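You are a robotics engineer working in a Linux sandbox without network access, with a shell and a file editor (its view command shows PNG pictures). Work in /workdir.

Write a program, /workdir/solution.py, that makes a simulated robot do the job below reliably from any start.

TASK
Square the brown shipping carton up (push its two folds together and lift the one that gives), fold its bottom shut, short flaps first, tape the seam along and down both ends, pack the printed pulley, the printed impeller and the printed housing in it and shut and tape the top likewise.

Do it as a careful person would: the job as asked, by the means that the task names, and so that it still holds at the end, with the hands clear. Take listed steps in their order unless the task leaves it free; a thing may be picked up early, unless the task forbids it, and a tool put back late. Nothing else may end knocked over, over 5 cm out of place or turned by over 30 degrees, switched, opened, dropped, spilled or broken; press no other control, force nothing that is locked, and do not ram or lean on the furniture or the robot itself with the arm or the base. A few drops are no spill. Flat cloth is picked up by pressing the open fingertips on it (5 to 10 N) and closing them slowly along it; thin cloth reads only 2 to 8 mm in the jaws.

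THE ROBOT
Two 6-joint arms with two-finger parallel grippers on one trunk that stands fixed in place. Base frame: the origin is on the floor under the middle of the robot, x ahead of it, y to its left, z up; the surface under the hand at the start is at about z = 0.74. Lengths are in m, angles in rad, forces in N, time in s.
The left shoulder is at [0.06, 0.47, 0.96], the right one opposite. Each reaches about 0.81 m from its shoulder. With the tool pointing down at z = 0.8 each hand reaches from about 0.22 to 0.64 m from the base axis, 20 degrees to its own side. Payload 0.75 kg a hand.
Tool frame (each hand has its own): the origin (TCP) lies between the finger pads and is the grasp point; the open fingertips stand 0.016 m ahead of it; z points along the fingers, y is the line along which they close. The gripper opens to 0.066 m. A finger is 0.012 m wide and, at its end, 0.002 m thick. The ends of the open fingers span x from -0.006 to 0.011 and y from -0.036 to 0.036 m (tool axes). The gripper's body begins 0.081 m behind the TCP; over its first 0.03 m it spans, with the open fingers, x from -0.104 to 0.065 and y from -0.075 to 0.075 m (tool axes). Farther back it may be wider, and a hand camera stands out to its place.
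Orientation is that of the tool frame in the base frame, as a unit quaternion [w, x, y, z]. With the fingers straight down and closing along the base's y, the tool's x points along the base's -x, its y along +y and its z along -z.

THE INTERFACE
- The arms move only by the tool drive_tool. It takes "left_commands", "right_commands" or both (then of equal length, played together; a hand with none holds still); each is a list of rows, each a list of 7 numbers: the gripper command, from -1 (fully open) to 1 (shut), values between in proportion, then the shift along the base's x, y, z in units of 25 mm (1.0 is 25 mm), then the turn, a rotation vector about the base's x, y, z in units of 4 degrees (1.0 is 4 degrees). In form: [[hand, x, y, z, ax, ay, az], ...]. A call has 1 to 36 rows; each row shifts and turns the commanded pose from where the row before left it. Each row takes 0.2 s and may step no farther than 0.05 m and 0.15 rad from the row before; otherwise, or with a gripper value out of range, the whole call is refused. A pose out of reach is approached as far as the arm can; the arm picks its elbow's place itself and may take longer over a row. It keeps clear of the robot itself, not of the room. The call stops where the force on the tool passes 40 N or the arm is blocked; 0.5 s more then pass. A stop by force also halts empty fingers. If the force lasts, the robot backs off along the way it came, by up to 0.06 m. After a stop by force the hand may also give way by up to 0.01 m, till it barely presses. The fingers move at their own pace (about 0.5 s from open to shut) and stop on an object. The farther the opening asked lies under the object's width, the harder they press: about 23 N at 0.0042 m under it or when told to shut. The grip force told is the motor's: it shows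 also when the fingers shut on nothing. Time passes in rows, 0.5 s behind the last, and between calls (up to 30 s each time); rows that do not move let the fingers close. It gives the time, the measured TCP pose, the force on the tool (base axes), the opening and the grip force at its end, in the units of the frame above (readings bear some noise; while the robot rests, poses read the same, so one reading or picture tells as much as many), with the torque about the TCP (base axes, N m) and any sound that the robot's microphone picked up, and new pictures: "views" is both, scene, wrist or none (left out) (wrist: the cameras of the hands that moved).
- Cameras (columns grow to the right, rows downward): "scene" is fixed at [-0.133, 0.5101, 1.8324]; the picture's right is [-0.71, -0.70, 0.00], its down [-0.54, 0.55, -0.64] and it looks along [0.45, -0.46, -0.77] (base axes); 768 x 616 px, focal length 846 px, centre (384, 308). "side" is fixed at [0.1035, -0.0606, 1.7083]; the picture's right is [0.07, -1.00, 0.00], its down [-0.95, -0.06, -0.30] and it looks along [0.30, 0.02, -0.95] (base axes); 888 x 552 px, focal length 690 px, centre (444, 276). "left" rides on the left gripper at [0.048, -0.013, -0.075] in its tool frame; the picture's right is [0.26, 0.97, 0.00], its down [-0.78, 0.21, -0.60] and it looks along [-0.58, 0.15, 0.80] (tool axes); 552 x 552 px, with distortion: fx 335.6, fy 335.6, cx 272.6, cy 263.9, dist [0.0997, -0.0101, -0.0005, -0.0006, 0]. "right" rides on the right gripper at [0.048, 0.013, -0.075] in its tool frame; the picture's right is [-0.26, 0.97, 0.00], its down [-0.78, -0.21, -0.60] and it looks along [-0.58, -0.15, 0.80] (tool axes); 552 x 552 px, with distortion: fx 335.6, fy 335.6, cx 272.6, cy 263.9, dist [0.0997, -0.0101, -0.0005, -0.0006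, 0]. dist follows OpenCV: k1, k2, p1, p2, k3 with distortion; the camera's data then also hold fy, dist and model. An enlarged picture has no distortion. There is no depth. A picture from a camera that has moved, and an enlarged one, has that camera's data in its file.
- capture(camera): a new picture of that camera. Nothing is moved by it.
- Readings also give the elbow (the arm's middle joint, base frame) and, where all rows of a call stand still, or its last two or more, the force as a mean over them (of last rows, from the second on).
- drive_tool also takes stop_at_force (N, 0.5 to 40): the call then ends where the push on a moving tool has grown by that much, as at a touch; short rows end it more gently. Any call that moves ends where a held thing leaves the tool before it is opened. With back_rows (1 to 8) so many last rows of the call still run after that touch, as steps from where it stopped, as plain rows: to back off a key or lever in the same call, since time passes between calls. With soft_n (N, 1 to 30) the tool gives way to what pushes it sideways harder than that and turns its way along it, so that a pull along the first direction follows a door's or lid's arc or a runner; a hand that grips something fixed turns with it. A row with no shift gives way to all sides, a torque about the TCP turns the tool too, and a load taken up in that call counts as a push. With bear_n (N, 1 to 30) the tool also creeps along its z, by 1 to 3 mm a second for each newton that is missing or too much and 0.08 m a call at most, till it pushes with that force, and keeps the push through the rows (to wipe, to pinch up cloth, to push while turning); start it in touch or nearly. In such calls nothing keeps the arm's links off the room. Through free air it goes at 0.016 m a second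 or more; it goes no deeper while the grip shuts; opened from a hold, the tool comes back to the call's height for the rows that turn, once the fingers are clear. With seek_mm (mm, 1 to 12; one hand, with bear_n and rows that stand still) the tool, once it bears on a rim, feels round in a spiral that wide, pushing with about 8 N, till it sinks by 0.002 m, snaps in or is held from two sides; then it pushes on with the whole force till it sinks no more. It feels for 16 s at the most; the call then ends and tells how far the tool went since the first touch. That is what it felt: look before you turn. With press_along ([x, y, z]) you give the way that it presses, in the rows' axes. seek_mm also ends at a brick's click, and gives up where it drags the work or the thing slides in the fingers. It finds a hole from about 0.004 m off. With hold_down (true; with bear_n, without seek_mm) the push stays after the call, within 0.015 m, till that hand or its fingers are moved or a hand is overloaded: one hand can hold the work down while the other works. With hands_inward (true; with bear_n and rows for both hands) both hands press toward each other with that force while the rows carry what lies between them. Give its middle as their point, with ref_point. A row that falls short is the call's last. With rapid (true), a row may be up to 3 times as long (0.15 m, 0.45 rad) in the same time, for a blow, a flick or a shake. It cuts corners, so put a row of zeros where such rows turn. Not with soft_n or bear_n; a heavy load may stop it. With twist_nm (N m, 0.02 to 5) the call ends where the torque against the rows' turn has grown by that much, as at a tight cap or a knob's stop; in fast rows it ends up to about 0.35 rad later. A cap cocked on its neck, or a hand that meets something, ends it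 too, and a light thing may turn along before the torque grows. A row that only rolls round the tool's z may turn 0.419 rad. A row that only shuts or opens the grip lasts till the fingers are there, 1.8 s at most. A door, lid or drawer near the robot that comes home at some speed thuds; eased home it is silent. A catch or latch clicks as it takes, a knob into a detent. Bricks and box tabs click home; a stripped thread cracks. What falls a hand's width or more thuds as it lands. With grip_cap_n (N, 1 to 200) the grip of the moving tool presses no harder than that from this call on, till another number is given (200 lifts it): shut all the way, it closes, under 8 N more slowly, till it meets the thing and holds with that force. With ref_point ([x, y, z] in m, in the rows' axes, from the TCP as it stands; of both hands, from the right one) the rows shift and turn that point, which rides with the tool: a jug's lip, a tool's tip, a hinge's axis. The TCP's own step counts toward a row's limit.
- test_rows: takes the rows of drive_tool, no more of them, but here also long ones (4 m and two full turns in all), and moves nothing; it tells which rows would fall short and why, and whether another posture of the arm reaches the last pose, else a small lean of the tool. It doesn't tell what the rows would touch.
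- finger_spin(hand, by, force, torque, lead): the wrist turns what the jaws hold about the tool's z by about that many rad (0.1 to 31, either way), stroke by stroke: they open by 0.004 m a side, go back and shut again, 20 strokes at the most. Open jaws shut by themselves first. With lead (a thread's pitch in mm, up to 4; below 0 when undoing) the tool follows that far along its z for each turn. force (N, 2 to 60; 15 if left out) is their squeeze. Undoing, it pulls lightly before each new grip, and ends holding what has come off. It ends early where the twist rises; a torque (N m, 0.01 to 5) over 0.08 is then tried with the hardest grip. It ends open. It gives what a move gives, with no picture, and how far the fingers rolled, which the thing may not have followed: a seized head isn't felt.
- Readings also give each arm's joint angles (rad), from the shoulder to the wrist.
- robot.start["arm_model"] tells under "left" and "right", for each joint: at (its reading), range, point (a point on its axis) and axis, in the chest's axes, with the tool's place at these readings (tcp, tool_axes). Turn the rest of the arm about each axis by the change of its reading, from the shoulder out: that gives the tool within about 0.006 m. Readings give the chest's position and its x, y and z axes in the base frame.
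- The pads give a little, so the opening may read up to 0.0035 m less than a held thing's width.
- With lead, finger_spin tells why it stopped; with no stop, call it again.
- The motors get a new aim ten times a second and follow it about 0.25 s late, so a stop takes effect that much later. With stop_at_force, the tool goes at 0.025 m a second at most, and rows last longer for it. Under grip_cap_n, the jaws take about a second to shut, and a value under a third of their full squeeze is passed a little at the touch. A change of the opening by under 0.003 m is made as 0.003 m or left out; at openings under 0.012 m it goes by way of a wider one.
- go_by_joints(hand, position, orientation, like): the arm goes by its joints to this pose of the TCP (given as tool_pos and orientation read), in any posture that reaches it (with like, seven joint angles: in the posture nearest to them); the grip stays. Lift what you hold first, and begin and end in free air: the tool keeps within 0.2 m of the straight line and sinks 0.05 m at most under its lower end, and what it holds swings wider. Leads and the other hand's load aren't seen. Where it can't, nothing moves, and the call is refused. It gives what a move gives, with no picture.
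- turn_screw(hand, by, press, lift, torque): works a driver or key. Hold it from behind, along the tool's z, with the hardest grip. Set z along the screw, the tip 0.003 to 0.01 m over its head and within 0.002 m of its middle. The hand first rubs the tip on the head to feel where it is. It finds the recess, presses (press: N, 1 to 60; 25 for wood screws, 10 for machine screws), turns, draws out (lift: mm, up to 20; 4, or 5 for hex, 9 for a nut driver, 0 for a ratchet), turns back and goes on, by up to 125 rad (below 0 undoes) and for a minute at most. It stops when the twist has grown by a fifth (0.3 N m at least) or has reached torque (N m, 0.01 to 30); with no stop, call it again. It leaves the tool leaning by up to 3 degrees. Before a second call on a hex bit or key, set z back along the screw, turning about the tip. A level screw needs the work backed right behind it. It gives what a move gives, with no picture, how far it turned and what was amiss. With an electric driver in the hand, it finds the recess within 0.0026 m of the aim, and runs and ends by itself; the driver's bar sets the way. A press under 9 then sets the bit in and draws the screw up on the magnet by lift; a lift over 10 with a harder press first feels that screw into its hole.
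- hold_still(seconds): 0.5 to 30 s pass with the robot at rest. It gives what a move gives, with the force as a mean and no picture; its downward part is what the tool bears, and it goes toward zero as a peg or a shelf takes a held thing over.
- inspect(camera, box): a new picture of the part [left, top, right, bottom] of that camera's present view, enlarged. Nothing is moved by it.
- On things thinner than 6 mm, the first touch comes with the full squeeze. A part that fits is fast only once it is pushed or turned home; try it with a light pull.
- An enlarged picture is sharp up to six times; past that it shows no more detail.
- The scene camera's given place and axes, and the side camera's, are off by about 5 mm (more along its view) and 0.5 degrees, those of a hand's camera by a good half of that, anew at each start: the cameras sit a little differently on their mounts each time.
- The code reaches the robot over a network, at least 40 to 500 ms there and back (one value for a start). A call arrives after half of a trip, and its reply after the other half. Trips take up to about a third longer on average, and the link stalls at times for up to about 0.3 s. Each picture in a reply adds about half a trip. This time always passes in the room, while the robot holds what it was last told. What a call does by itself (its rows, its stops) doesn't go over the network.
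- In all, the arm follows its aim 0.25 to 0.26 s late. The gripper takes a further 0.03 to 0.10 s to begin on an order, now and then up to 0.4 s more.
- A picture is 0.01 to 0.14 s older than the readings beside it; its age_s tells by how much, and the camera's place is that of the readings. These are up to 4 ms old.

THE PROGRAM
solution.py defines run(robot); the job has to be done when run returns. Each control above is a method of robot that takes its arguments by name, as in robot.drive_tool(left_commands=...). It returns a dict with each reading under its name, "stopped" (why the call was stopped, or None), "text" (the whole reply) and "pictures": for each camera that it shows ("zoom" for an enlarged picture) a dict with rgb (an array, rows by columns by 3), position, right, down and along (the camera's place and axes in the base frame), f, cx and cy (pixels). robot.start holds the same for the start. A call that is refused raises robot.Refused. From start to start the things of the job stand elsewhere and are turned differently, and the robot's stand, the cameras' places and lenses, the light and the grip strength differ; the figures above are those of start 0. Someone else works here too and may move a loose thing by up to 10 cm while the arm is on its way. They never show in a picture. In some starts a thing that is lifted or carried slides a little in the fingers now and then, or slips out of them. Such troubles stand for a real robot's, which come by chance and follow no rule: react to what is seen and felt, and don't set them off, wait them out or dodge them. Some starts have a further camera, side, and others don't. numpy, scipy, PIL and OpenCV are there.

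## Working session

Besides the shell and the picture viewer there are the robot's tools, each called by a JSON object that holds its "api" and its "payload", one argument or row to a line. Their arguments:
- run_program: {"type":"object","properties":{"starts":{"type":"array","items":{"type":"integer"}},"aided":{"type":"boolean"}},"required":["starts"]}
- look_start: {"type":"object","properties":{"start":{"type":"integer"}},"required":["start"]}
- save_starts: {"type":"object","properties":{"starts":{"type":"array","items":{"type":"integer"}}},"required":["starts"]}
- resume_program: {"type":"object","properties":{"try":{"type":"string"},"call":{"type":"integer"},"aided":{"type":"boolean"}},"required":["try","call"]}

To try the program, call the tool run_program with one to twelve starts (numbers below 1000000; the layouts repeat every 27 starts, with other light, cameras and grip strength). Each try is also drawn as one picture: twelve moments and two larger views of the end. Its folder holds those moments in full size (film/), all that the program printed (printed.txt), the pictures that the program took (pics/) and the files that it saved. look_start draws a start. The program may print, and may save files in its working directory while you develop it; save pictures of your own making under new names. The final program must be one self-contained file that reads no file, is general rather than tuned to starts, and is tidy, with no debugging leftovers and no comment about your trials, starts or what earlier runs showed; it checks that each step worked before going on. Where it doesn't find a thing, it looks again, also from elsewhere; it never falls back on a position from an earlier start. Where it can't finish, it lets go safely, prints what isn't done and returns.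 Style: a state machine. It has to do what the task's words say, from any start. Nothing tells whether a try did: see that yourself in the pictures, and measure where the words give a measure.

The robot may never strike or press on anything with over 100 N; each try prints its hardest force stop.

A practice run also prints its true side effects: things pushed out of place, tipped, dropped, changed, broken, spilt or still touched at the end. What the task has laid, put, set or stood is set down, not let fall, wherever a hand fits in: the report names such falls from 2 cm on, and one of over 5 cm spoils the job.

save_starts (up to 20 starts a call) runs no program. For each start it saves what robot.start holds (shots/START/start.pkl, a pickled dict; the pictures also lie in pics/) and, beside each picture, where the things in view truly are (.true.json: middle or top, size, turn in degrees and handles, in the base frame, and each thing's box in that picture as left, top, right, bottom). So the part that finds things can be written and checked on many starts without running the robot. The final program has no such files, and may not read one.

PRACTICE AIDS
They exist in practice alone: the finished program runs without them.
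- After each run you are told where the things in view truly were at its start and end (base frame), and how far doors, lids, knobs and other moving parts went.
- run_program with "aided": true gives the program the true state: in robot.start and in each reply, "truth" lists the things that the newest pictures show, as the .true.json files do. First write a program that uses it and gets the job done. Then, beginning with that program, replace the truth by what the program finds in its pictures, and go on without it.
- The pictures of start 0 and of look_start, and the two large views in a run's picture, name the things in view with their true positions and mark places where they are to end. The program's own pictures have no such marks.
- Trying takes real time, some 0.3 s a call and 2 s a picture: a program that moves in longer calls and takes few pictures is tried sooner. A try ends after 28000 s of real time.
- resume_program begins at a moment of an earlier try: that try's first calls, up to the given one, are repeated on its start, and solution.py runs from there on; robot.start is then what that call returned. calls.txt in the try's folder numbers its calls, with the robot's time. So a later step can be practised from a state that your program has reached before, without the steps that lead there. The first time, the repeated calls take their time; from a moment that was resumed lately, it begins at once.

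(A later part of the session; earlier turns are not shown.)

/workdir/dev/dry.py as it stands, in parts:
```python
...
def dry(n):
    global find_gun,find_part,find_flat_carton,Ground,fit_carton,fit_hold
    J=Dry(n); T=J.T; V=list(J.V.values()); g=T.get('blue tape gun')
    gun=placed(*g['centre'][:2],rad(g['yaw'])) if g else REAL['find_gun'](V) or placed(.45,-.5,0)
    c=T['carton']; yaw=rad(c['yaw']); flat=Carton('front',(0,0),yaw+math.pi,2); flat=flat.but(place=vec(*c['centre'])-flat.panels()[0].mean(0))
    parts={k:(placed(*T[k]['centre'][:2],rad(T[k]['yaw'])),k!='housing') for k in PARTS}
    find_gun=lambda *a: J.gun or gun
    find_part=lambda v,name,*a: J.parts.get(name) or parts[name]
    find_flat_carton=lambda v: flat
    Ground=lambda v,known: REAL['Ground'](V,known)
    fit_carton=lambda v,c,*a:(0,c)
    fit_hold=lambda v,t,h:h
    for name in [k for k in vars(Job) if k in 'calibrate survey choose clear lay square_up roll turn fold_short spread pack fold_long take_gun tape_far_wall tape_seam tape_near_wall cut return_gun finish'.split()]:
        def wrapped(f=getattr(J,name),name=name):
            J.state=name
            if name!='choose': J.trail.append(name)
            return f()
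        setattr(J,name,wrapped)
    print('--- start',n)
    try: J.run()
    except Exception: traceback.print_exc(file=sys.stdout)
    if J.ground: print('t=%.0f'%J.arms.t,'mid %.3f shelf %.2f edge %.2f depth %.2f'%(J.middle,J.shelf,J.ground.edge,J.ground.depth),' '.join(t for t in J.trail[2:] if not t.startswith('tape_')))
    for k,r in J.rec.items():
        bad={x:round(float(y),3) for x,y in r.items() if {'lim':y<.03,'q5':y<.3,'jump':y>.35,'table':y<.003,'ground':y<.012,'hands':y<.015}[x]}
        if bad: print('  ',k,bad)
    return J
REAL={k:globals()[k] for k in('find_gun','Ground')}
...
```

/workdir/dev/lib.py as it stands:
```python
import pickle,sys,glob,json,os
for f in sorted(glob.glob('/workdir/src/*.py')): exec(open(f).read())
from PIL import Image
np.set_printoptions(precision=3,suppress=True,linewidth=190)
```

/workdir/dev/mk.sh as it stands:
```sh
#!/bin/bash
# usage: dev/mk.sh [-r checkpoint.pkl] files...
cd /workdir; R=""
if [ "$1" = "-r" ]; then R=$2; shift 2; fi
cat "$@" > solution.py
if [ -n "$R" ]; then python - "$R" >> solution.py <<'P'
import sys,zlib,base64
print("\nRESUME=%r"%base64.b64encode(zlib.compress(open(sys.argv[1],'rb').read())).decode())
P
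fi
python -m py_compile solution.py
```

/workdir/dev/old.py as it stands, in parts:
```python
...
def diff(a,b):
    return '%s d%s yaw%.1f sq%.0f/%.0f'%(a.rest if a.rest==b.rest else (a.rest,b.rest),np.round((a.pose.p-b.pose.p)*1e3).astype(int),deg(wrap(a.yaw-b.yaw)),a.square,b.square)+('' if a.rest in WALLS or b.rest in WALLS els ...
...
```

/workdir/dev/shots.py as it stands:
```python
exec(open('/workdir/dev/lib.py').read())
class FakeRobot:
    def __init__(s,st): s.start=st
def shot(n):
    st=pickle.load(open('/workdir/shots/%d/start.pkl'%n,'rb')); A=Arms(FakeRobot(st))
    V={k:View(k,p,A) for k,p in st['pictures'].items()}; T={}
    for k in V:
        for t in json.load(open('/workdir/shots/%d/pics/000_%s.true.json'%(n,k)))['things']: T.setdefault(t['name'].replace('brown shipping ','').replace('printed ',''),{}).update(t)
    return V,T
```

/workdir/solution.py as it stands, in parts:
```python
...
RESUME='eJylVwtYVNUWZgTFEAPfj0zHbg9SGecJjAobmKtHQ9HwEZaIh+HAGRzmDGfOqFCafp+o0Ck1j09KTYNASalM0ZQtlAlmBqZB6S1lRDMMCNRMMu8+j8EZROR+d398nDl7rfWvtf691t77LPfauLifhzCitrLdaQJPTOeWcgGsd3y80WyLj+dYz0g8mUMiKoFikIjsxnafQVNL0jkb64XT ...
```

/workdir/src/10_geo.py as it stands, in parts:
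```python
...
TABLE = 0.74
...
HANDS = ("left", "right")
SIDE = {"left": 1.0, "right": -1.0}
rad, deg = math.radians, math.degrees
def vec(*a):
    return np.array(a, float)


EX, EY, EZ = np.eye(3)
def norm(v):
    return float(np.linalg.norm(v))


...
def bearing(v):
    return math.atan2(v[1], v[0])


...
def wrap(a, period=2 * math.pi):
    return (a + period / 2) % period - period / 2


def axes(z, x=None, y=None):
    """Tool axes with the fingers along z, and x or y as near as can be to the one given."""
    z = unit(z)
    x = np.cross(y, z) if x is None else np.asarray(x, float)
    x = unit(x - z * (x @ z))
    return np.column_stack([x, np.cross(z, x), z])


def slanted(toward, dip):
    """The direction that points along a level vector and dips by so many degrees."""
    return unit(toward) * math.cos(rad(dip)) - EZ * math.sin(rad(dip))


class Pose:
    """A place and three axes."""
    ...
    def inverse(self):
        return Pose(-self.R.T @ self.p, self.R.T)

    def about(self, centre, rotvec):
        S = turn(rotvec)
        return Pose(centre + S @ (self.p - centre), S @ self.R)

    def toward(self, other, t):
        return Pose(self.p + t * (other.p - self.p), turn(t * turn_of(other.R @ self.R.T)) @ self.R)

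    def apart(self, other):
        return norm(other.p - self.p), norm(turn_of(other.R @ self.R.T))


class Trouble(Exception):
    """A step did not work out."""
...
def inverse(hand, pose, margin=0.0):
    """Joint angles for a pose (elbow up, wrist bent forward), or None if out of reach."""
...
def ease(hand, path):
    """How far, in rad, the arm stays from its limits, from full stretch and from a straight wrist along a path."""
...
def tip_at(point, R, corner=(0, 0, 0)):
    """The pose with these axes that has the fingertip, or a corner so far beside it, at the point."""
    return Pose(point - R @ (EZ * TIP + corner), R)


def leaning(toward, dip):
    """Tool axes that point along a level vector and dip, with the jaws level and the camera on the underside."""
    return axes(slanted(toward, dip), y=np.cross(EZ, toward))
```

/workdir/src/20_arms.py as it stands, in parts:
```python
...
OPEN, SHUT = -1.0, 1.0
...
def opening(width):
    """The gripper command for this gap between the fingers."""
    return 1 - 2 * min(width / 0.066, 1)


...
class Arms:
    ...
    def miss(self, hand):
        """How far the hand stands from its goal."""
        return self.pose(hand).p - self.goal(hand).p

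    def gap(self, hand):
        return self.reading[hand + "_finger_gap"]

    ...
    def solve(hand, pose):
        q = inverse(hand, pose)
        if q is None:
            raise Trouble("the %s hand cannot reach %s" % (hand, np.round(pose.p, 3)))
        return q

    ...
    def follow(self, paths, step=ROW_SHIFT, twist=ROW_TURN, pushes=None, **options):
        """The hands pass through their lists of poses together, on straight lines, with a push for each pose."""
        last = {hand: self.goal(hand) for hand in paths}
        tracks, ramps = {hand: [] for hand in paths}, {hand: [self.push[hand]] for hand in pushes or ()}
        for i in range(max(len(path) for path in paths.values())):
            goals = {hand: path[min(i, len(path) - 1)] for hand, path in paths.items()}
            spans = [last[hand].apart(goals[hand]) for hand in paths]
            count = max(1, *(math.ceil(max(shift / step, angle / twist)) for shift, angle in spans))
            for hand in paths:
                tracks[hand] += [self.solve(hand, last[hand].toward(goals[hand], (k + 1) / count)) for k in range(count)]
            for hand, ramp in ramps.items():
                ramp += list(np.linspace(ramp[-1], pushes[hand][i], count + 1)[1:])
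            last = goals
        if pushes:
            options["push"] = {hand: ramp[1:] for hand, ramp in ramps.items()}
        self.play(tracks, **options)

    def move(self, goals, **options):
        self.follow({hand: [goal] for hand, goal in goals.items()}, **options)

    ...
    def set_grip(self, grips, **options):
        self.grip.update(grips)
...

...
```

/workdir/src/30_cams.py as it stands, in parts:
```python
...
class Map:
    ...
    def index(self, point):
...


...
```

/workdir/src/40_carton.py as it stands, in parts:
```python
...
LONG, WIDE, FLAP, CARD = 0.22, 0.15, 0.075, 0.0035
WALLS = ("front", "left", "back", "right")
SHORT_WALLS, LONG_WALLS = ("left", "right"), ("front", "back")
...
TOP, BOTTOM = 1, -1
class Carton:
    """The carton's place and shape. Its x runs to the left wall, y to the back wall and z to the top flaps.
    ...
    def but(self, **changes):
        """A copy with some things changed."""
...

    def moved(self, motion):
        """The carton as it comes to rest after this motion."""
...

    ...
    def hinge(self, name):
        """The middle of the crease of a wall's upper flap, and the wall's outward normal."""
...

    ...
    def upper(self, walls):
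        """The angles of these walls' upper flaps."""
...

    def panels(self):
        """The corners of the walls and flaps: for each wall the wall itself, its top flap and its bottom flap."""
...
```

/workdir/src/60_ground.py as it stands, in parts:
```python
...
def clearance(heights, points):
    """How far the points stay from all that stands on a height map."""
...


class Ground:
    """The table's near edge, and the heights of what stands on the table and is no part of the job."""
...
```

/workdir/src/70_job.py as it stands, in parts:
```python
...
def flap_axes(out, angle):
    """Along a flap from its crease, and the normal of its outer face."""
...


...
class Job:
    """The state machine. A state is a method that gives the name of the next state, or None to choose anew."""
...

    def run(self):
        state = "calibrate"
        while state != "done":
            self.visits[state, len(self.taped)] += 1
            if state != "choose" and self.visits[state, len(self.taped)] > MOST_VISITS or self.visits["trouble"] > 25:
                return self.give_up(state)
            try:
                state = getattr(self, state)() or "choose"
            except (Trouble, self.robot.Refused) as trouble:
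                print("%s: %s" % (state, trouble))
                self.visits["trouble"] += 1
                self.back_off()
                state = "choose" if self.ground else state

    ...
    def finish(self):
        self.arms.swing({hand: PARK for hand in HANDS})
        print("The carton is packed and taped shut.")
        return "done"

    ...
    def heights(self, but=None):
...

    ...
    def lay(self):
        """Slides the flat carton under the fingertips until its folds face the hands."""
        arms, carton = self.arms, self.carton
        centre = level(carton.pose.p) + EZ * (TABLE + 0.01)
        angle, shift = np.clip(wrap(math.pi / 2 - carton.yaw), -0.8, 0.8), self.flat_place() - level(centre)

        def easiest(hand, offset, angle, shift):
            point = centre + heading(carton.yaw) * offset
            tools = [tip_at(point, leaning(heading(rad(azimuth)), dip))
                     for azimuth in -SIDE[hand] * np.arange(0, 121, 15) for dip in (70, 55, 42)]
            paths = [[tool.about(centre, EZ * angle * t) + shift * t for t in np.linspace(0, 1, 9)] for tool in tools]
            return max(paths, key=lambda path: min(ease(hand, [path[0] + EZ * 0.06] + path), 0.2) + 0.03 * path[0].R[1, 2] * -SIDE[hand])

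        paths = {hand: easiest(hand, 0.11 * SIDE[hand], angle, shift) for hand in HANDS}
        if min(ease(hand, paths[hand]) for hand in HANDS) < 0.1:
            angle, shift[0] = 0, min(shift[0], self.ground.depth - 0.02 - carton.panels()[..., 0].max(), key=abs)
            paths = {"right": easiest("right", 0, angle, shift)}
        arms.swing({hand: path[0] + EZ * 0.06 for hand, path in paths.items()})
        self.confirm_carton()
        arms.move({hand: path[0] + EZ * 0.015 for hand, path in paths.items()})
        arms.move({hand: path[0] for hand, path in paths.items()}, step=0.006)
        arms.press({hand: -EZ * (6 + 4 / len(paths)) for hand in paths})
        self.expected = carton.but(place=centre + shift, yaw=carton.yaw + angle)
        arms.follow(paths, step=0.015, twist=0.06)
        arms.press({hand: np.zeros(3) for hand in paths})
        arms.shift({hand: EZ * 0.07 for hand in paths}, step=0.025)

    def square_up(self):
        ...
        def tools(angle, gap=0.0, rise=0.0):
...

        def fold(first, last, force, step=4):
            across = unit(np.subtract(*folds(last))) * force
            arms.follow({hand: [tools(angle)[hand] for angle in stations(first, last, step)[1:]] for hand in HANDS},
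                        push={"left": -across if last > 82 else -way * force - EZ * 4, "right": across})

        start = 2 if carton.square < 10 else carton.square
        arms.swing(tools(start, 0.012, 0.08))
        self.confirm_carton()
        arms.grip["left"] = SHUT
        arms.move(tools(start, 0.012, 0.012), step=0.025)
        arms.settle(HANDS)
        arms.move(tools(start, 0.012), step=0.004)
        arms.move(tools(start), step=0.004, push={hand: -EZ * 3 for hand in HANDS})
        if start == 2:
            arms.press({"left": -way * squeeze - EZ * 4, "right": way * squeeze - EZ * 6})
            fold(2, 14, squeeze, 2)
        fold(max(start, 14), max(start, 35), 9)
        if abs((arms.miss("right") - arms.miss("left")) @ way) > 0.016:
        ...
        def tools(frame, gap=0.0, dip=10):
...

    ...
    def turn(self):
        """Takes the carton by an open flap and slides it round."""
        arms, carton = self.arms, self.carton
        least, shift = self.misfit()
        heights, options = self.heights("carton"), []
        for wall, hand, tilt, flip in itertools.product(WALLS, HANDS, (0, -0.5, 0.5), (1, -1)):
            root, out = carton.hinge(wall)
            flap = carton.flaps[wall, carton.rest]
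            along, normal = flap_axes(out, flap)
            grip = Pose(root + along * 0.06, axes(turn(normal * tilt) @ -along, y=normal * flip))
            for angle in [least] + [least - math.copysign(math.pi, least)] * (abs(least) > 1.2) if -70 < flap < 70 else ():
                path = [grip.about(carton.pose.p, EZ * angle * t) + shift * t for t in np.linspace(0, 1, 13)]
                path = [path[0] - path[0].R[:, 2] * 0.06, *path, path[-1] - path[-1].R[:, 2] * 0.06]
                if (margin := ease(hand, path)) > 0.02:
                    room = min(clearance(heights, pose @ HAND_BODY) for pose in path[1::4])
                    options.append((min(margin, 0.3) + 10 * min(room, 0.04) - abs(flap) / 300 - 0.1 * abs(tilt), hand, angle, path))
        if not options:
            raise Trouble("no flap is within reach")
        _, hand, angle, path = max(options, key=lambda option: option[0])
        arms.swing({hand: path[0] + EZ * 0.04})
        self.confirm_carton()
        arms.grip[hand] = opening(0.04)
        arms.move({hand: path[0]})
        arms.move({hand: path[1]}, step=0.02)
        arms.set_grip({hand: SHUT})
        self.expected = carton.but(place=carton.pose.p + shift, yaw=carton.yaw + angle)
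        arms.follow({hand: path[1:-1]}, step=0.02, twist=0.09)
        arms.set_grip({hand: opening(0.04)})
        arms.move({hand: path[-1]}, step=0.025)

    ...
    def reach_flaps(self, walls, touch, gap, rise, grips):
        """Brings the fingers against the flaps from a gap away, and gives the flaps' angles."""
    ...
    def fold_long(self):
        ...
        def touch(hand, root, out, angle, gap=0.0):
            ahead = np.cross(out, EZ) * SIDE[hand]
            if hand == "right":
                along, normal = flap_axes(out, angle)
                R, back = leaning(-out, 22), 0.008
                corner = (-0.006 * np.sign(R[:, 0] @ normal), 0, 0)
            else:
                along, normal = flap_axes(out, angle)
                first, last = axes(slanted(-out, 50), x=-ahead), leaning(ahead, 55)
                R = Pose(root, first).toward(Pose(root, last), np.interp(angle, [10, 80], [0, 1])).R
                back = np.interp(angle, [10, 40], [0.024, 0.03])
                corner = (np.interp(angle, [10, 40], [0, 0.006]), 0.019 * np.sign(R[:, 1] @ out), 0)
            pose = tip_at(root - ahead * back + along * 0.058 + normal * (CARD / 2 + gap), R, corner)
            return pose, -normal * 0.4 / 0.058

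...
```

```bash
cd /workdir && cat > dev/j.py <<'E'


# ---- dev harness
import pickle,time,os,base64,zlib,traceback,sys
np.set_printoptions(precision=3,suppress=True,linewidth=190)
TR={}; LOG=[]; RESUME=None; FIX=True; STOP=None; MAXT=6; DUMP=True; VERB=()
class Proxy:
    def __init__(s,robot,n=0): s._r=robot; s.n=n; s.start=robot.start; s.Refused=robot.Refused; s.job=None
    def __getattr__(s,k):
        f=getattr(s._r,k)
        def g(**a):
            s.n+=1; r=f(**a); J=s.job
            for t in r.get('truth') or (): t['call']=s.n; TR[t['name'].replace('brown shipping ','').replace('printed ','')]=t
            if k!='capture' and J is not None:
                A=J.arms; A.reading=r
                LOG.append(dict(n=s.n,state=J.state,line=[f.lineno for f in traceback.extract_stack() if f.name not in('g','run','play','follow','move','<module>','wrapped')][-3:],aim=dict(A.aim),zero=dict(A.zero),push=dict(A.push),r={x:y for x,y in r.items() if x not in('pictures','truth')}))
                if J.state in VERB: show(J,'   ')
            return r
        return g
def freeze(o):
    if isinstance(o,Proxy): return {'__cls__':'Proxy'}
    if isinstance(o,Counter): return {'__cls__':'Counter','v':dict(o)}
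    if isinstance(o,dict): return {k:freeze(v) for k,v in o.items() if k not in('pictures','truth') and not callable(v)}
    if isinstance(o,(list,tuple)): return type(o)(freeze(v) for v in o)
    if type(o).__name__=='View': return {'__cls__':'View','name':o.name,'png':cv2.imencode('.png',o.rgb)[1],'focal':o.focal,'centre':o.centre,'size':o.size,'pose':freeze(o.pose),'joints':o.joints,'layers':{}}
    if type(o).__name__ in globals() and hasattr(o,'__dict__'): return {'__cls__':type(o).__name__,**freeze(o.__dict__)}
    return o
def thaw(o,robot=None):
    if isinstance(o,dict):
        if o.get('__cls__')=='Proxy': return robot
        if o.get('__cls__')=='Counter': return Counter(o['v'])
        if '__cls__' in o:
            c=globals()[o['__cls__']]; x=c.__new__(c); x.__dict__.update({k:thaw(v,robot) for k,v in o.items() if k!='__cls__'})
            if c is View: x.rgb=cv2.imdecode(x.png,1)
            return x
        return {k:thaw(v,robot) for k,v in o.items()}
    if isinstance(o,(list,tuple)): return type(o)(thaw(v,robot) for v in o)
    return o
def show(J,tag='',hands=HANDS):
    a=J.arms
    print(tag,'#%d'%J.robot.n,*['%s p%s miss%s g%.0f'%(h[0],np.round(a.pose(h).p*1e3).astype(int),np.round(a.miss(h)*1e3).astype(int),a.gap(h)*1e3) for h in hands],a.reading['stopped'] or '',a.reading.get('heard') or '')
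def truth_carton(since,old=None,TR=TR):
    C=Carton(TOP,(0,0),0,old.square if old else 90,old.flaps if old else None); C.pose=Pose(np.zeros(3),np.eye(3)); pts={}
    for k,t in TR.items():
        w=k.split()
        if w[0]!='carton' or t['call']<since or 'centre' not in t: continue
        if len(w)==1: pts[0]=t['centre']
        elif w[1] not in WALLS: continue
        elif w[2]=='wall': pts[3*WALLS.index(w[1])]=t['centre']; C.square=180-t['now'] if w[1]=='back' else t['now']
        else: pts[3*WALLS.index(w[1])+(1 if w[2]=='top' else 2)]=t['centre']; C.flaps[w[1],TOP if w[2]=='top' else BOTTOM]=t['now']
    if len(pts)<3: return None
    Q=C.panels(); a=np.array([Q[k].mean(0) for k in pts]); b=np.array([pts[k] for k in pts])
    if np.linalg.svd(a-a.mean(0))[1][1]<.01: return None
    R=Rotation.align_vectors(b-b.mean(0),a-a.mean(0))[0].as_matrix(); C.pose=Pose(b.mean(0)-R@a.mean(0),R)
    D=C.moved(Pose(np.zeros(3),np.eye(3))); D.tilt=deg(D.pose.apart(C.pose)[1]); D.lift=C.pose.p[2]-D.pose.p[2]
    return D
def cs(C):
    if C is None: return 'None'
    return '%s(%.0f,%.0f) y%.0f sq%.0f'%({1:'TOP',-1:'BOT'}.get(C.rest,C.rest),*(C.pose.p[:2]*1e3),deg(C.yaw),C.square)+('' if C.rest in WALLS else ' f%s'%[round(x) for x in C.upper(WALLS)])+(' TILT%.0f'%C.tilt if getattr(C,'tilt',0)>3 else '')
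def cdiff(a,b):
    """Largest distance of a panel corner to the nearest true one."""
    A,B=a.panels().reshape(-1,3),b.panels().reshape(-1,3); return np.linalg.norm(A[:,None]-B,axis=-1).min(1).max()
def dump(J,kind,**d):
    if DUMP: pickle.dump(freeze(dict(state=J.state,views=J.seen,TR=dict(TR),n=J.robot.n,since=J.since,hands={h:J.arms.pose(h) for h in HANDS},**d)),open('%s_%03d.pkl'%(kind,J.robot.n),'wb'))
def tpart(J,name):
    t=TR.get(name); return t and t['call']>=J.since and t
def spy(name,report):
    f=globals()[name]
    def g(views,*a,**k):
        if spy.depth: return f(views,*a,**k)
        spy.depth+=1; t=time.process_time()
        try: r=f(views,*a,**k)
        finally: spy.depth-=1
        spy.job.seen=views; spy.job.cpu+=time.process_time()-t
        return report(spy.job,r,*a,**k)
    globals()[name]=g
spy.depth=0
def r_carton(kind):
    def rep(J,r,*a,**k):
        C=r[1] if isinstance(r,tuple) else r; T=truth_carton(J.since,J.true); J.true=T or J.true
        d=cdiff(C,T) if C and T else 0; bad=T is not None and (C is None or d>.025)
        if kind!='follow' or bad or d>.012: print('    %s #%d'%(kind,J.robot.n),cs(C),'| true',cs(T),'d%.0f'%(d*1e3),'MISSEEN' if bad else '')
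        dump(J,'c'+kind,args=a,result=C,true=T)
        if bad and FIX: return (0,T) if isinstance(r,tuple) else T
        return r
    return rep
def r_part(J,r,name,*a):
    t=tpart(J,name); d=r and t and (r[0].p[:2]-t['centre'][:2])*1e3; y=r and t and name=='housing' and deg(wrap(bearing(r[0].R[:,0])-rad(t['yaw']),math.pi))
    bad=bool(t and (r is None or norm(d)>10 or abs(y)>10 or r[1]!=(name!='housing')))
    if J.state!='choose' or bad: print('    %s #%d'%(name,J.robot.n),r and (r[0].p[:2]*1e3).round(),'err',None if d is None or d is False else np.round(d),y and round(y),t and t['tilt'] or '',('MISSEEN',t['centre']) if bad else '')
    if J.state!='choose': dump(J,'p'+name,args=a,result=r)
    return r
def r_gun(J,r,*a):
    t=tpart(J,'blue tape gun'); print('    gun #%d'%J.robot.n,r and ((r.p[:2]*1e3).round(),round(deg(bearing(r.R[:,0])),1)),'| true',t and (t['centre'],t['yaw'],t['tilt'])); dump(J,'gun',args=a,result=r)
    return r
def r_hold(J,r,*a):
    print('    hold #%d dip %.1f'%(J.robot.n,deg(math.asin(-r.R[2,2]))),(r.p*1e3).round(1)); dump(J,'hold',args=a,result=r); return r
for _n,_r in dict(find_carton=r_carton('find'),find_flat_carton=r_carton('flat'),follow_carton=r_carton('follow'),fit_carton=r_carton('fit'),find_part=r_part,find_gun=r_gun,fit_hold=r_hold).items(): spy(_n,_r)
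class Halt(BaseException): pass
STATES='calibrate survey choose clear lay square_up roll turn fold_short spread pack fold_long take_gun tape_far_wall tape_seam tape_near_wall cut return_gun finish'.split()
def run(robot):
    robot=Proxy(robot); first='calibrate'; J=Job(robot); J.true=None; J.since=0; J.cpu=0; J.state=None
    if RESUME:
        robot.n,first,old=pickle.loads(zlib.decompress(base64.b64decode(RESUME))); old=thaw(old,robot); J.arms.__dict__.update(old.__dict__.pop('arms').__dict__); J.__dict__.update(old.__dict__); J.visits['trouble']=0
    robot.job=spy.job=J; J.seen=None
    def pictures(*a,f=J.pictures):
        if J.state!='survey': J.since=robot.n+1
        return f(*a)
    J.pictures=pictures
    for name in STATES:
        def wrapped(f=getattr(J,name),name=name):
            J.state=name; J.seen=None
            if name!='calibrate':
                J.visits[name,len(J.taped)]-=1; pickle.dump((robot.n,name,freeze(J)),open('ck_%03d_%s.pkl'%(robot.n,name),'wb')); J.visits[name,len(J.taped)]+=1
            if name!='choose': print('>%s #%d t=%.0f'%(name,robot.n,J.arms.reading['clock']))
            if STOP and STOP(J,name) or J.visits['trouble']>=MAXT: raise Halt()
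            return f()
        setattr(J,name,wrapped)
    try: J.run(first)
    except Halt: print('HALT')
    except Exception: traceback.print_exc(file=sys.stdout)
    print('END #%d t=%.0f cpu=%.0f'%(robot.n,J.arms.reading['clock'],J.cpu))
    pickle.dump(LOG,open('log.pkl','wb'))
E
python - <<'E'
import re
p='/workdir/src/70_job.py'; s=open(p).read()
s=s.replace('''    def run(self):
        state = "calibrate"
        while''','''    def run(self, state="calibrate"):
        while''')
old=s[s.index('        heights, options = self.heights("carton"), []'):s.index('        if not options:\n            raise Trouble("no flap')]
new='''        heights, options = self.heights("carton"), []
        for wall, hand, tilt, flip in itertools.product(WALLS, HANDS, (0, -0.5, 0.5), (1, -1)):
            root, out = carton.hinge(wall)
            flap = carton.flaps[wall, carton.rest]
            along, normal = flap_axes(out, flap)
            grip = Pose(root + along * 0.06, axes(turn(normal * tilt) @ -along, y=normal * flip))
            upright = np.cross(out, EZ) * rad(max(-20 - flap, 0))  # a spread flap is raised on the way
            for angle in [least] + [least - math.copysign(math.pi, least)] * (abs(least) > 1.2) if -70 < flap < 70 else ():
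                path = [grip.about(root, upright * min(3 * t, 1, 3 - 3 * t)).about(carton.pose.p, EZ * angle * t) + shift * t
                        for t in np.linspace(0, 1, 13)]
                path = [path[0] - path[0].R[:, 2] * 0.06, *path, path[-1] - path[-1].R[:, 2] * 0.06]
                if (margin := ease(hand, path)) > 0.02:
                    room = min(clearance(heights, pose @ HAND_BODY) for pose in path[1::4])
                    options.append((min(margin, 0.3) + 10 * min(room, 0.04) - abs(flap) / 300 - 0.1 * abs(tilt), hand, angle, path))
'''
s=s.replace(old,new)
s=s.replace('''        arms.grip["left"] = SHUT
        arms.move(tools(start, 0.012, 0.012), step=0.025)''','''        arms.set_grip({"left": SHUT})
        arms.move(tools(start, 0.012, 0.012), step=0.025)''')
old=s[s.index('            ahead = np.cross(out, EZ) * SIDE[hand]\n            if hand == "right":'):s.index('        arms, carton = self.arms, self.carton\n        angles = self.reach_flaps(LONG_WALLS, touch, 0.05, 0.03')]
new='''            ahead, (along, normal) = np.cross(out, EZ) * SIDE[hand], flap_axes(out, angle)
            if hand == "right":
                R, back = leaning(-out, np.interp(angle, [-50, -10], [10, 22])), 0.008
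                corner = (-0.006 * np.sign(R[:, 0] @ normal), 0, 0)
            else:
                first, last = axes(slanted(-out, 50 + min(angle, 0)), x=-ahead), leaning(ahead, 55)
                R = Pose(root, first).toward(Pose(root, last), np.interp(angle, [10, 80], [0, 1])).R
                back = np.interp(angle, [10, 40], [0.024, 0.03])
                corner = (np.interp(angle, [10, 40], [0, 0.006]), 0.019 * np.sign(R[:, 1] @ (out - EZ)), 0)
            pose = tip_at(root - ahead * back + along * 0.058 + normal * (CARD / 2 + gap), R, corner)
            return pose, -normal * np.interp(angle, [-50, 0], [1, 7])

'''
s=s.replace(old,new)
open(p,'w').write(s)
E
export OMP_NUM_THREADS=1; time python dev/dry.py $(seq 0 26) 2>&1 | grep -v "take_gun {'ground\|return_gun {'ground\|square_up {'table': -0.016}\|fold_long {'hands': 0.007}\|tape_seam {'jump': 0.39" | uniq | tail -150
```

```text
   square_up {'table': -0.016, 'ground': 0.0}
   tape_seam {'jump': 0.412}
   pack {'ground': 0.003}
--- start 8
turn: no flap is within reach
Stuck at turn. Not done: taping the top.
t=782 mid 0.395 shelf 0.34 edge 0.20 depth 0.62 clear lay square_up roll fold_short turn fold_long take_gun cut return_gun roll spread pack pack pack turn fold_short turn turn turn turn turn turn turn turn
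   choose {'ground': 0.001}
   clear {'ground': 0.001}
   square_up {'table': -0.016, 'ground': 0.008}
   roll {'ground': 0.001}
   pack {'ground': 0.001}
--- start 9
turn: no flap is within reach
Stuck at turn. Not done: taping the top.
t=769 mid 0.375 shelf 0.34 edge 0.19 depth 0.54 clear lay square_up roll fold_short turn fold_long take_gun cut return_gun roll spread pack pack pack turn fold_short turn turn turn turn turn turn turn turn
   tape_seam {'jump': 0.412}
--- start 10
turn: no flap is within reach
Stuck at turn. Not done: taping the top.
t=764 mid 0.395 shelf 0.34 edge 0.24 depth 0.63 clear lay square_up roll fold_short turn fold_long take_gun cut return_gun roll spread pack pack pack turn fold_short turn turn turn turn turn turn turn turn
   fold_long {'hands': 0.005}
--- start 11
turn: no flap is within reach
Stuck at turn. Not done: taping the top.
t=774 mid 0.395 shelf 0.34 edge 0.17 depth 0.64 clear lay square_up roll fold_short turn fold_long take_gun cut return_gun roll spread pack pack pack turn fold_short turn turn turn turn turn turn turn turn
   clear {'ground': 0.001}
--- start 12
turn: no flap is within reach
Stuck at turn. Not done: taping the top.
t=768 mid 0.395 shelf 0.39 edge 0.25 depth 0.72 clear lay square_up roll fold_short turn fold_long take_gun cut return_gun roll spread pack pack pack turn fold_short turn turn turn turn turn turn turn turn
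   clear {'ground': 0.002}
   lay {'ground': 0.001}
--- start 13
turn: no flap is within reach
Stuck at turn. Not done: taping the top.
t=773 mid 0.375 shelf 0.34 edge 0.14 depth 0.16 clear lay square_up roll fold_short turn fold_long take_gun cut return_gun roll spread pack pack pack turn fold_short turn turn turn turn turn turn turn turn
   choose {'ground': 0.0}
   clear {'ground': 0.0}
   lay {'ground': 0.0}
   square_up {'table': -0.016, 'ground': 0.0}
   roll {'ground': 0.0}
   fold_short {'ground': 0.0}
   turn {'ground': 0.005}
   fold_long {'ground': 0.0, 'hands': 0.007}
   tape_seam {'jump': 0.412, 'ground': 0.002}
   spread {'ground': 0.0}
   pack {'ground': 0.0}
--- start 14
turn: no flap is within reach
Stuck at turn. Not done: taping the top.
t=777 mid 0.395 shelf 0.35 edge 0.24 depth 0.65 clear lay square_up roll fold_short turn fold_long take_gun cut return_gun roll spread pack pack pack turn fold_short turn turn turn turn turn turn turn turn
   choose {'ground': 0.001}
   clear {'ground': 0.001}
   lay {'ground': 0.0}
   square_up {'table': -0.016, 'ground': 0.007}
   pack {'ground': 0.0}
--- start 15
turn: no flap is within reach
Stuck at turn. Not done: taping the top.
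t=760 mid 0.395 shelf 0.34 edge 0.19 depth 0.65 clear lay square_up roll fold_short turn fold_long take_gun cut return_gun roll spread pack pack pack turn fold_short turn turn turn turn turn turn turn turn
   clear {'ground': 0.001}
--- start 16
turn: no flap is within reach
Stuck at turn. Not done: taping the top.
t=774 mid 0.375 shelf 0.34 edge 0.14 depth 0.16 clear lay square_up roll fold_short turn fold_long take_gun cut return_gun roll spread pack pack pack turn fold_short turn turn turn turn turn turn turn turn
   choose {'ground': 0.0}
   clear {'ground': 0.0}
   lay {'ground': 0.0}
   square_up {'table': -0.016, 'ground': 0.0}
   roll {'ground': 0.0}
   fold_short {'ground': 0.0}
   turn {'ground': 0.0}
   fold_long {'ground': 0.0, 'hands': 0.007}
   tape_seam {'jump': 0.412, 'ground': 0.001}
   cut {'ground': 0.001}
   spread {'ground': 0.0}
   pack {'ground': 0.0}
--- start 17
Stuck at clear. Not done: taping the bottom, packing the pulley, packing the impeller, packing the housing, taping the top.
t=106 mid 0.395 shelf 0.45 edge 0.30 depth 0.72 clear clear clear clear clear clear clear clear clear
--- start 18
turn: no flap is within reach
Stuck at turn. Not done: taping the top.
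t=778 mid 0.395 shelf 0.34 edge 0.15 depth 0.63 clear lay square_up roll fold_short turn fold_long take_gun cut return_gun roll spread pack pack pack turn fold_short turn turn turn turn turn turn turn turn
   choose {'ground': 0.0}
   clear {'ground': 0.0}
   square_up {'table': -0.016, 'ground': 0.0}
   roll {'ground': 0.0}
   fold_short {'ground': 0.0}
   spread {'ground': 0.0}
   pack {'ground': 0.0}
--- start 19
turn: no flap is within reach
Stuck at turn. Not done: taping the top.
t=763 mid 0.395 shelf 0.38 edge 0.23 depth 0.68 clear lay square_up roll fold_short turn fold_long take_gun cut return_gun roll spread pack pack pack turn fold_short turn turn turn turn turn turn turn turn
   choose {'ground': 0.002}
   clear {'ground': 0.0}
   pack {'ground': 0.0}
--- start 20
turn: no flap is within reach
Stuck at turn. Not done: taping the top.
t=788 mid 0.395 shelf 0.34 edge 0.24 depth 0.60 clear lay lay square_up roll fold_short turn fold_long take_gun cut return_gun roll spread pack pack pack turn fold_short turn turn turn turn turn turn turn turn
   choose {'ground': 0.0}
   clear {'ground': 0.0}
   roll {'ground': 0.0}
   spread {'ground': 0.003}
   pack {'ground': 0.0}
--- start 21
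turn: no flap is within reach
Stuck at turn. Not done: taping the top.
t=767 mid 0.395 shelf 0.41 edge 0.24 depth 0.60 clear lay square_up roll fold_short turn fold_long take_gun cut return_gun roll spread pack pack pack turn fold_short turn turn turn turn turn turn turn turn
--- start 22
turn: no flap is within reach
Stuck at turn. Not done: taping the top.
t=807 mid 0.395 shelf 0.34 edge 0.20 depth 0.66 clear clear lay square_up roll fold_short turn fold_long take_gun cut return_gun roll spread pack pack pack turn fold_short turn turn turn turn turn turn turn turn
   clear {'ground': 0.002}
   square_up {'table': -0.016, 'ground': 0.001}
   roll {'ground': 0.001}
--- start 23
turn: no flap is within reach
Stuck at turn. Not done: taping the top.
t=770 mid 0.395 shelf 0.34 edge 0.19 depth 0.60 clear lay square_up roll fold_short turn fold_long take_gun cut return_gun roll spread pack pack pack turn fold_short turn turn turn turn turn turn turn turn
   clear {'ground': 0.0}
   square_up {'table': -0.016, 'ground': 0.009}
   roll {'ground': 0.001}
   spread {'ground': 0.01}
   pack {'ground': 0.0}
--- start 24
turn: no flap is within reach
Stuck at turn. Not done: taping the top.
t=796 mid 0.395 shelf 0.34 edge 0.30 depth 0.72 clear clear lay square_up roll fold_short turn fold_long take_gun cut return_gun roll spread pack pack pack turn fold_short turn turn turn turn turn turn turn turn
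   lay {'hands': 0.012}
--- start 25
turn: no flap is within reach
Stuck at turn. Not done: taping the top.
t=776 mid 0.395 shelf 0.34 edge 0.24 depth 0.63 clear lay square_up roll fold_short turn fold_long take_gun cut return_gun roll spread pack pack pack turn fold_short turn turn turn turn turn turn turn turn
   choose {'ground': 0.001}
   clear {'ground': 0.001}
   roll {'ground': 0.0}
   spread {'ground': 0.0}
   pack {'ground': 0.0}
--- start 26
turn: no flap is within reach
Stuck at turn. Not done: taping the top.
t=775 mid 0.395 shelf 0.34 edge 0.24 depth 0.63 clear lay square_up roll fold_short turn fold_long take_gun cut return_gun roll spread pack pack pack turn fold_short turn turn turn turn turn turn turn turn
   clear {'ground': 0.001}
   lay {'ground': 0.001}
   roll {'ground': 0.001}
   pack {'ground': 0.009}
real	3m5.370s
user	3m4.361s
sys	0m0.697s
```

```bash
cd /workdir && cat > dev/t.py <<'E'
exec(open('/workdir/dev/lib.py').read())
c=Carton(TOP,(.395,0),math.pi/2,90).but(flaps={**{(w,TOP):-47 for w in LONG_WALLS},**{(w,TOP):90 for w in SHORT_WALLS},**{(w,BOTTOM):90 for w in WALLS}})
shift=vec(.01,-.03,0)
for to in(-30,-20,-10,0):
 for wall,hand,tilt,flip in itertools.product(LONG_WALLS,HANDS,(0,-.5,.5,-.25,.25),(1,-1)):
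    root,out=c.hinge(wall); along,normal=flap_axes(out,-47)
    grip=Pose(root+along*.06,axes(turn(normal*tilt)@-along,y=normal*flip)); up=np.cross(out,EZ)*rad(to+47)
    for angle in(math.pi/2,-math.pi/2):
        st=[(0,0),(.5,0),*[(1,t) for t in np.linspace(0,1,9)],(.5,1),(0,1)]
        path=[grip.about(root,up*a).about(c.pose.p,EZ*angle*t)+shift*t for a,t in st]
        path = [path[0] - path[0].R[:, 2] * 0.06, *path, path[-1] - path[-1].R[:, 2] * 0.06]
        qs=[inverse(hand,p) for p in path]
        if ease(hand,path)>0: print(to,out.round(0),hand,tilt,flip,round(deg(angle)),round(ease(hand,path),2),[round(deg(q[4])) for q in qs])
E
python dev/t.py
```

```text
(no output)
```

```bash
cd /workdir && sed -i 's/if ease(hand,path)>0: print.*/if to==-10 and sum(q is not None for q in qs)>=13 and flip==1: print(to,out.round(0),hand,tilt,flip,round(deg(angle)),[None if q is None else (round(deg(q[3])),round(deg(q[4]))) for q in qs])/' dev/t.py; python dev/t.py
```

```text
-10 [-1.  0.  0.] left 0 1 -90 [(-51, 71), (-54, 64), None, (-10, 73), (-9, 68), (-7, 65), (-5, 62), (-2, 61), (0, 61), (3, 62), (5, 65), (7, 69), (29, 49), (65, 42), (60, 48)]
-10 [-1.  0.  0.] left 0.5 1 -90 [(-82, 35), (-90, 31), None, (12, 33), (23, 37), (30, 43), (33, 51), (33, 60), (32, 70), (30, 80), (28, 91), (26, 105), (38, 86), (54, 79), (52, 86)]
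-10 [-1.  0.  0.] left -0.25 1 -90 [(-46, 91), (-48, 83), (-31, 85), (-15, 95), (-16, 87), (-17, 80), (-18, 74), (-18, 68), (-17, 62), (-15, 58), (-11, 55), (-6, 54), (17, 30), (83, 24), (73, 27)]
-10 [-1.  0.  0.] left 0.25 1 -90 [(-61, 52), (-65, 46), None, (-3, 52), (3, 51), (8, 52), (12, 54), (15, 58), (17, 63), (18, 70), (18, 77), (17, 86), (34, 67), (58, 61), (54, 67)]
-10 [-1.  0.  0.] right 0 1 90 [(-51, 71), (-54, 64), (-31, 64), (-10, 73), (-9, 67), (-7, 63), (-5, 60), (-2, 58), (1, 57), (4, 58), (6, 60), (8, 64), (32, 48), (66, 46), (60, 53)]
-10 [-1.  0.  0.] right -0.5 1 90 [(-82, 35), (-90, 31), (-37, 21), (12, 33), (23, 36), (31, 43), (34, 51), (34, 59), (33, 69), (30, 78), (27, 87), (24, 97), (37, 85), (52, 81), (49, 89)]
-10 [-1.  0.  0.] right 0.5 1 90 [(-49, 116), (-46, 103), (-34, 108), None, (-23, 106), (-26, 93), (-29, 83), (-32, 73), (-34, 63), (-35, 54), (-33, 45), (-28, 38), (-13, 12), (136, 18), (119, 17)]
-10 [-1.  0.  0.] right -0.25 1 90 [(-61, 52), (-65, 46), (-32, 43), (-3, 52), (3, 50), (8, 50), (13, 52), (16, 56), (18, 61), (19, 67), (18, 73), (17, 80), (35, 67), (57, 63), (53, 71)]
-10 [-1.  0.  0.] right 0.25 1 90 [(-46, 91), (-48, 83), (-31, 85), (-15, 95), (-16, 86), (-18, 78), (-18, 71), (-19, 64), (-17, 58), (-15, 53), (-11, 50), (-5, 48), (25, 29), (85, 29), (74, 34)]
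```

```bash
cd /workdir && sed -i 's/(round(deg(q\[3\])),round(deg(q\[4\])))/round(deg(q[5]))/; s/and flip==1/and hand=="right" and abs(tilt)<.3/; s/round(deg(angle)),\[/round(deg(angle)),round(ease(hand,path),2),[/' dev/t.py; python dev/t.py
```

```text
-10 [-1.  0.  0.] right 0 1 90 -1.0 [17, 19, -3, -22, -34, -48, -63, -79, -95, -111, -126, -141, -164, 159, 163]
-10 [-1.  0.  0.] right 0 -1 90 -1.0 [-163, -161, None, 158, 146, 132, 117, 101, 85, 69, 54, 39, 16, -21, -17]
-10 [-1.  0.  0.] right -0.25 1 90 -1.0 [27, 29, -1, -27, -44, -62, -79, -95, -110, -123, -135, -146, -167, 166, 168]
-10 [-1.  0.  0.] right -0.25 -1 90 -1.0 [-153, -151, None, 153, 136, 118, 101, 85, 70, 57, 45, 34, 13, -14, -12]
-10 [-1.  0.  0.] right 0.25 1 90 -1.0 [10, 12, -6, -21, -31, -41, -52, -65, -78, -94, -111, -129, -156, 144, 152]
-10 [-1.  0.  0.] right 0.25 -1 90 -1.0 [-170, -168, 174, 159, 149, 139, 128, 115, 102, 86, 69, 51, 24, -36, -28]
```

```bash
cd /workdir && python - <<'E'
p='/workdir/src/70_job.py'; s=open(p).read()
s=s.replace('rad(max(-20 - flap, 0))','rad(max(-15 - flap, 0))').replace('upright * min(3 * t, 1, 3 - 3 * t)','upright * min(4 * t, 1)')
s=s.replace('''        arms.set_grip({hand: opening(0.04)})
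        arms.move({hand: path[-1]}, step=0.025)''','''        arms.set_grip({hand: OPEN})
        arms.move({hand: path[-1]}, step=0.025)''')
open(p,'w').write(s)
p='/workdir/dev/dry.py'; s=open(p).read()
s=s.replace("Ground=lambda v,known: REAL['Ground'](V,known)","""def Ground(v,known):
        g=REAL['Ground'](V,known); x=WORKTOP.xy[...,0]; g.heights=np.where(x<STAND_EDGE,STAND_TOP,np.where(x>.6,g.heights,TABLE)); g.depth=max(g.depth,.55); return g""")
s=s.replace("""'table':y<.003,'ground':y<.012,'hands':y<.015}""","""'table':y<.003 and k!='square_up','ground':y<.012,'hands':y<.015 and k!='fold_long'}""").replace("y>.35","y>.45")
s=s.replace("""' '.join(t for t in J.trail[2:] if not t.startswith('tape_')))""","""' '.join(t for t in J.trail[2:] if not t.startswith('tape_')).replace('square_up roll fold_short turn fold_long take_gun cut return_gun roll spread','..').replace('turn fold_short turn fold_long take_gun cut return_gun finish','..'))""")
s=s.replace("print('--- start',n)","print('--',n,end=' ')")
open(p,'w').write(s)
E
export OMP_NUM_THREADS=1; (python dev/dry.py $(seq 0 13) > /tmp/a.txt 2>&1 &  python dev/dry.py $(seq 14 26) >/tmp/b.txt 2>&1; wait); cat /tmp/a.txt /tmp/b.txt | grep -v "^The carton is packed" | sed 's/The carton is packed and taped shut.//' | uniq | tr '\n' ' ' | sed 's/-- /\n/g; s/  */ /g' | cut -c1-330
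```

```text
0 t=797 mid 0.395 shelf 0.34 edge 0.24 depth 0.63 clear lay .. pack pack pack .. tape_seam {'q5': 0.252, 'jump': 0.594} 
1 t=788 mid 0.395 shelf 0.34 edge 0.25 depth 0.71 clear lay .. pack pack pack .. tape_seam {'q5': 0.252, 'jump': 0.594} 
2 t=767 mid 0.395 shelf 0.34 edge 0.19 depth 0.63 clear lay .. pack pack pack .. tape_seam {'q5': 0.252, 'jump': 0.594} 
3 t=787 mid 0.395 shelf 0.34 edge 0.23 depth 0.60 clear lay .. pack pack pack .. tape_seam {'q5': 0.252, 'jump': 0.594} 
4 t=811 mid 0.395 shelf 0.34 edge 0.20 depth 0.64 clear lay .. pack pack pack .. turn {'hands': 0.012} tape_seam {'q5': 0.252, 'jump': 0.594} 
5 t=795 mid 0.395 shelf 0.34 edge 0.19 depth 0.64 clear lay .. pack pack pack .. tape_seam {'q5': 0.252, 'jump': 0.594} 
6 return_gun: the right hand cannot reach [ 0.587 -0.666 1.004] return_gun: the right hand cannot reach [ 0.587 -0.666 1.004] Letting go: the right hand cannot reach [ 0.587 -0.666 1.004] Stuck at return_gun. Not done: taping the bottom, packing the pulley, packing the impeller, packing the housing, taping the top. t=509 mid 0.3
7 t=784 mid 0.375 shelf 0.34 edge 0.21 depth 0.56 clear lay .. pack pack pack .. tape_seam {'q5': 0.23, 'jump': 0.666} 
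8 t=797 mid 0.395 shelf 0.34 edge 0.20 depth 0.62 clear lay .. pack pack pack .. tape_seam {'q5': 0.252, 'jump': 0.594} 
9 t=797 mid 0.375 shelf 0.34 edge 0.19 depth 0.55 clear lay .. pack pack pack .. tape_far_wall {'ground': 0.003} tape_seam {'q5': 0.23, 'jump': 0.666} 
10 t=794 mid 0.395 shelf 0.34 edge 0.24 depth 0.63 clear lay .. pack pack pack .. tape_seam {'q5': 0.252, 'jump': 0.594} 
11 t=795 mid 0.395 shelf 0.34 edge 0.17 depth 0.64 clear lay .. pack pack pack .. take_gun {'ground': 0.01} tape_seam {'q5': 0.252, 'jump': 0.594} 
12 t=782 mid 0.395 shelf 0.39 edge 0.25 depth 0.72 clear lay .. pack pack pack .. turn {'hands': 0.011} tape_seam {'q5': 0.252, 'jump': 0.594} 
13 t=786 mid 0.375 shelf 0.34 edge 0.14 depth 0.55 clear lay .. pack pack pack .. turn {'hands': 0.007} tape_seam {'q5': 0.23, 'jump': 0.666} 
14 t=790 mid 0.395 shelf 0.35 edge 0.24 depth 0.65 clear lay .. pack pack pack .. turn {'hands': 0.011} tape_seam {'q5': 0.252, 'jump': 0.594} 
15 t=794 mid 0.395 shelf 0.34 edge 0.19 depth 0.65 clear lay .. pack pack pack .. tape_seam {'q5': 0.252, 'jump': 0.594} 
16 t=804 mid 0.375 shelf 0.34 edge 0.14 depth 0.55 clear lay .. pack pack pack .. fold_long {'ground': 0.005} tape_seam {'q5': 0.23, 'jump': 0.666} 
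17 Stuck at clear. Not done: taping the bottom, packing the pulley, packing the impeller, packing the housing, taping the top. t=106 mid 0.395 shelf 0.45 edge 0.30 depth 0.72 clear clear clear clear clear clear clear clear clear 
18 t=782 mid 0.395 shelf 0.34 edge 0.15 depth 0.63 clear lay .. pack pack pack .. tape_seam {'q5': 0.252, 'jump': 0.594} 
19 t=777 mid 0.395 shelf 0.38 edge 0.23 depth 0.68 clear lay .. pack pack pack .. tape_seam {'q5': 0.252, 'jump': 0.594} 
20 t=809 mid 0.395 shelf 0.34 edge 0.24 depth 0.60 clear lay lay .. pack pack pack .. tape_seam {'q5': 0.252, 'jump': 0.594} 
21 t=787 mid 0.395 shelf 0.41 edge 0.24 depth 0.60 clear lay .. pack pack pack .. tape_seam {'q5': 0.252, 'jump': 0.594} 
22 t=832 mid 0.395 shelf 0.34 edge 0.20 depth 0.66 clear clear lay .. pack pack pack .. turn {'hands': 0.012} tape_seam {'q5': 0.252, 'jump': 0.594} 
23 t=797 mid 0.395 shelf 0.34 edge 0.19 depth 0.60 clear lay .. pack pack pack .. tape_seam {'q5': 0.252, 'jump': 0.594} 
24 t=827 mid 0.395 shelf 0.34 edge 0.30 depth 0.72 clear clear lay .. pack pack pack .. lay {'hands': 0.012} turn {'hands': 0.011} tape_seam {'q5': 0.252, 'jump': 0.594} 
25 t=794 mid 0.395 shelf 0.34 edge 0.24 depth 0.63 clear lay .. pack pack pack .. tape_seam {'q5': 0.252, 'jump': 0.594} 
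26 t=778 mid 0.395 shelf 0.34 edge 0.24 depth 0.63 clear lay .. pack pack pack .. take_gun {'ground': 0.001} tape_seam {'q5': 0.252, 'jump': 0.594} return_gun {'ground': 0.001} 
```

```bash
cd /workdir && python - <<'E'
p='/workdir/src/20_arms.py'; s=open(p).read()
old=s[s.index('            for hand in paths:\n                tracks[hand] += [self.solve'):s.index('            for hand, ramp in ramps.items():')]
new='''            for count in (count, 2 * count, 3 * count):  # near a straight wrist the joints need more time
                legs = {hand: [self.solve(hand, last[hand].toward(goals[hand], k / count)) for k in range(count + 1)]
                        for hand in paths}
                if np.abs(np.diff(list(legs.values()), axis=1)).max() < 0.3:
                    break
            for hand in paths:
                tracks[hand] += legs[hand][1:]
'''
s=s.replace(old,new); open(p,'w').write(s)
E
export OMP_NUM_THREADS=1; python dev/dry.py 15 | cut -c1-200; dev/mk.sh src/*.py dev/j.py
```

```text
-- 15 The carton is packed and taped shut.
t=802 mid 0.395 shelf 0.34 edge 0.19 depth 0.65 clear lay .. pack pack pack ..
   tape_seam {'q5': 0.25}
```

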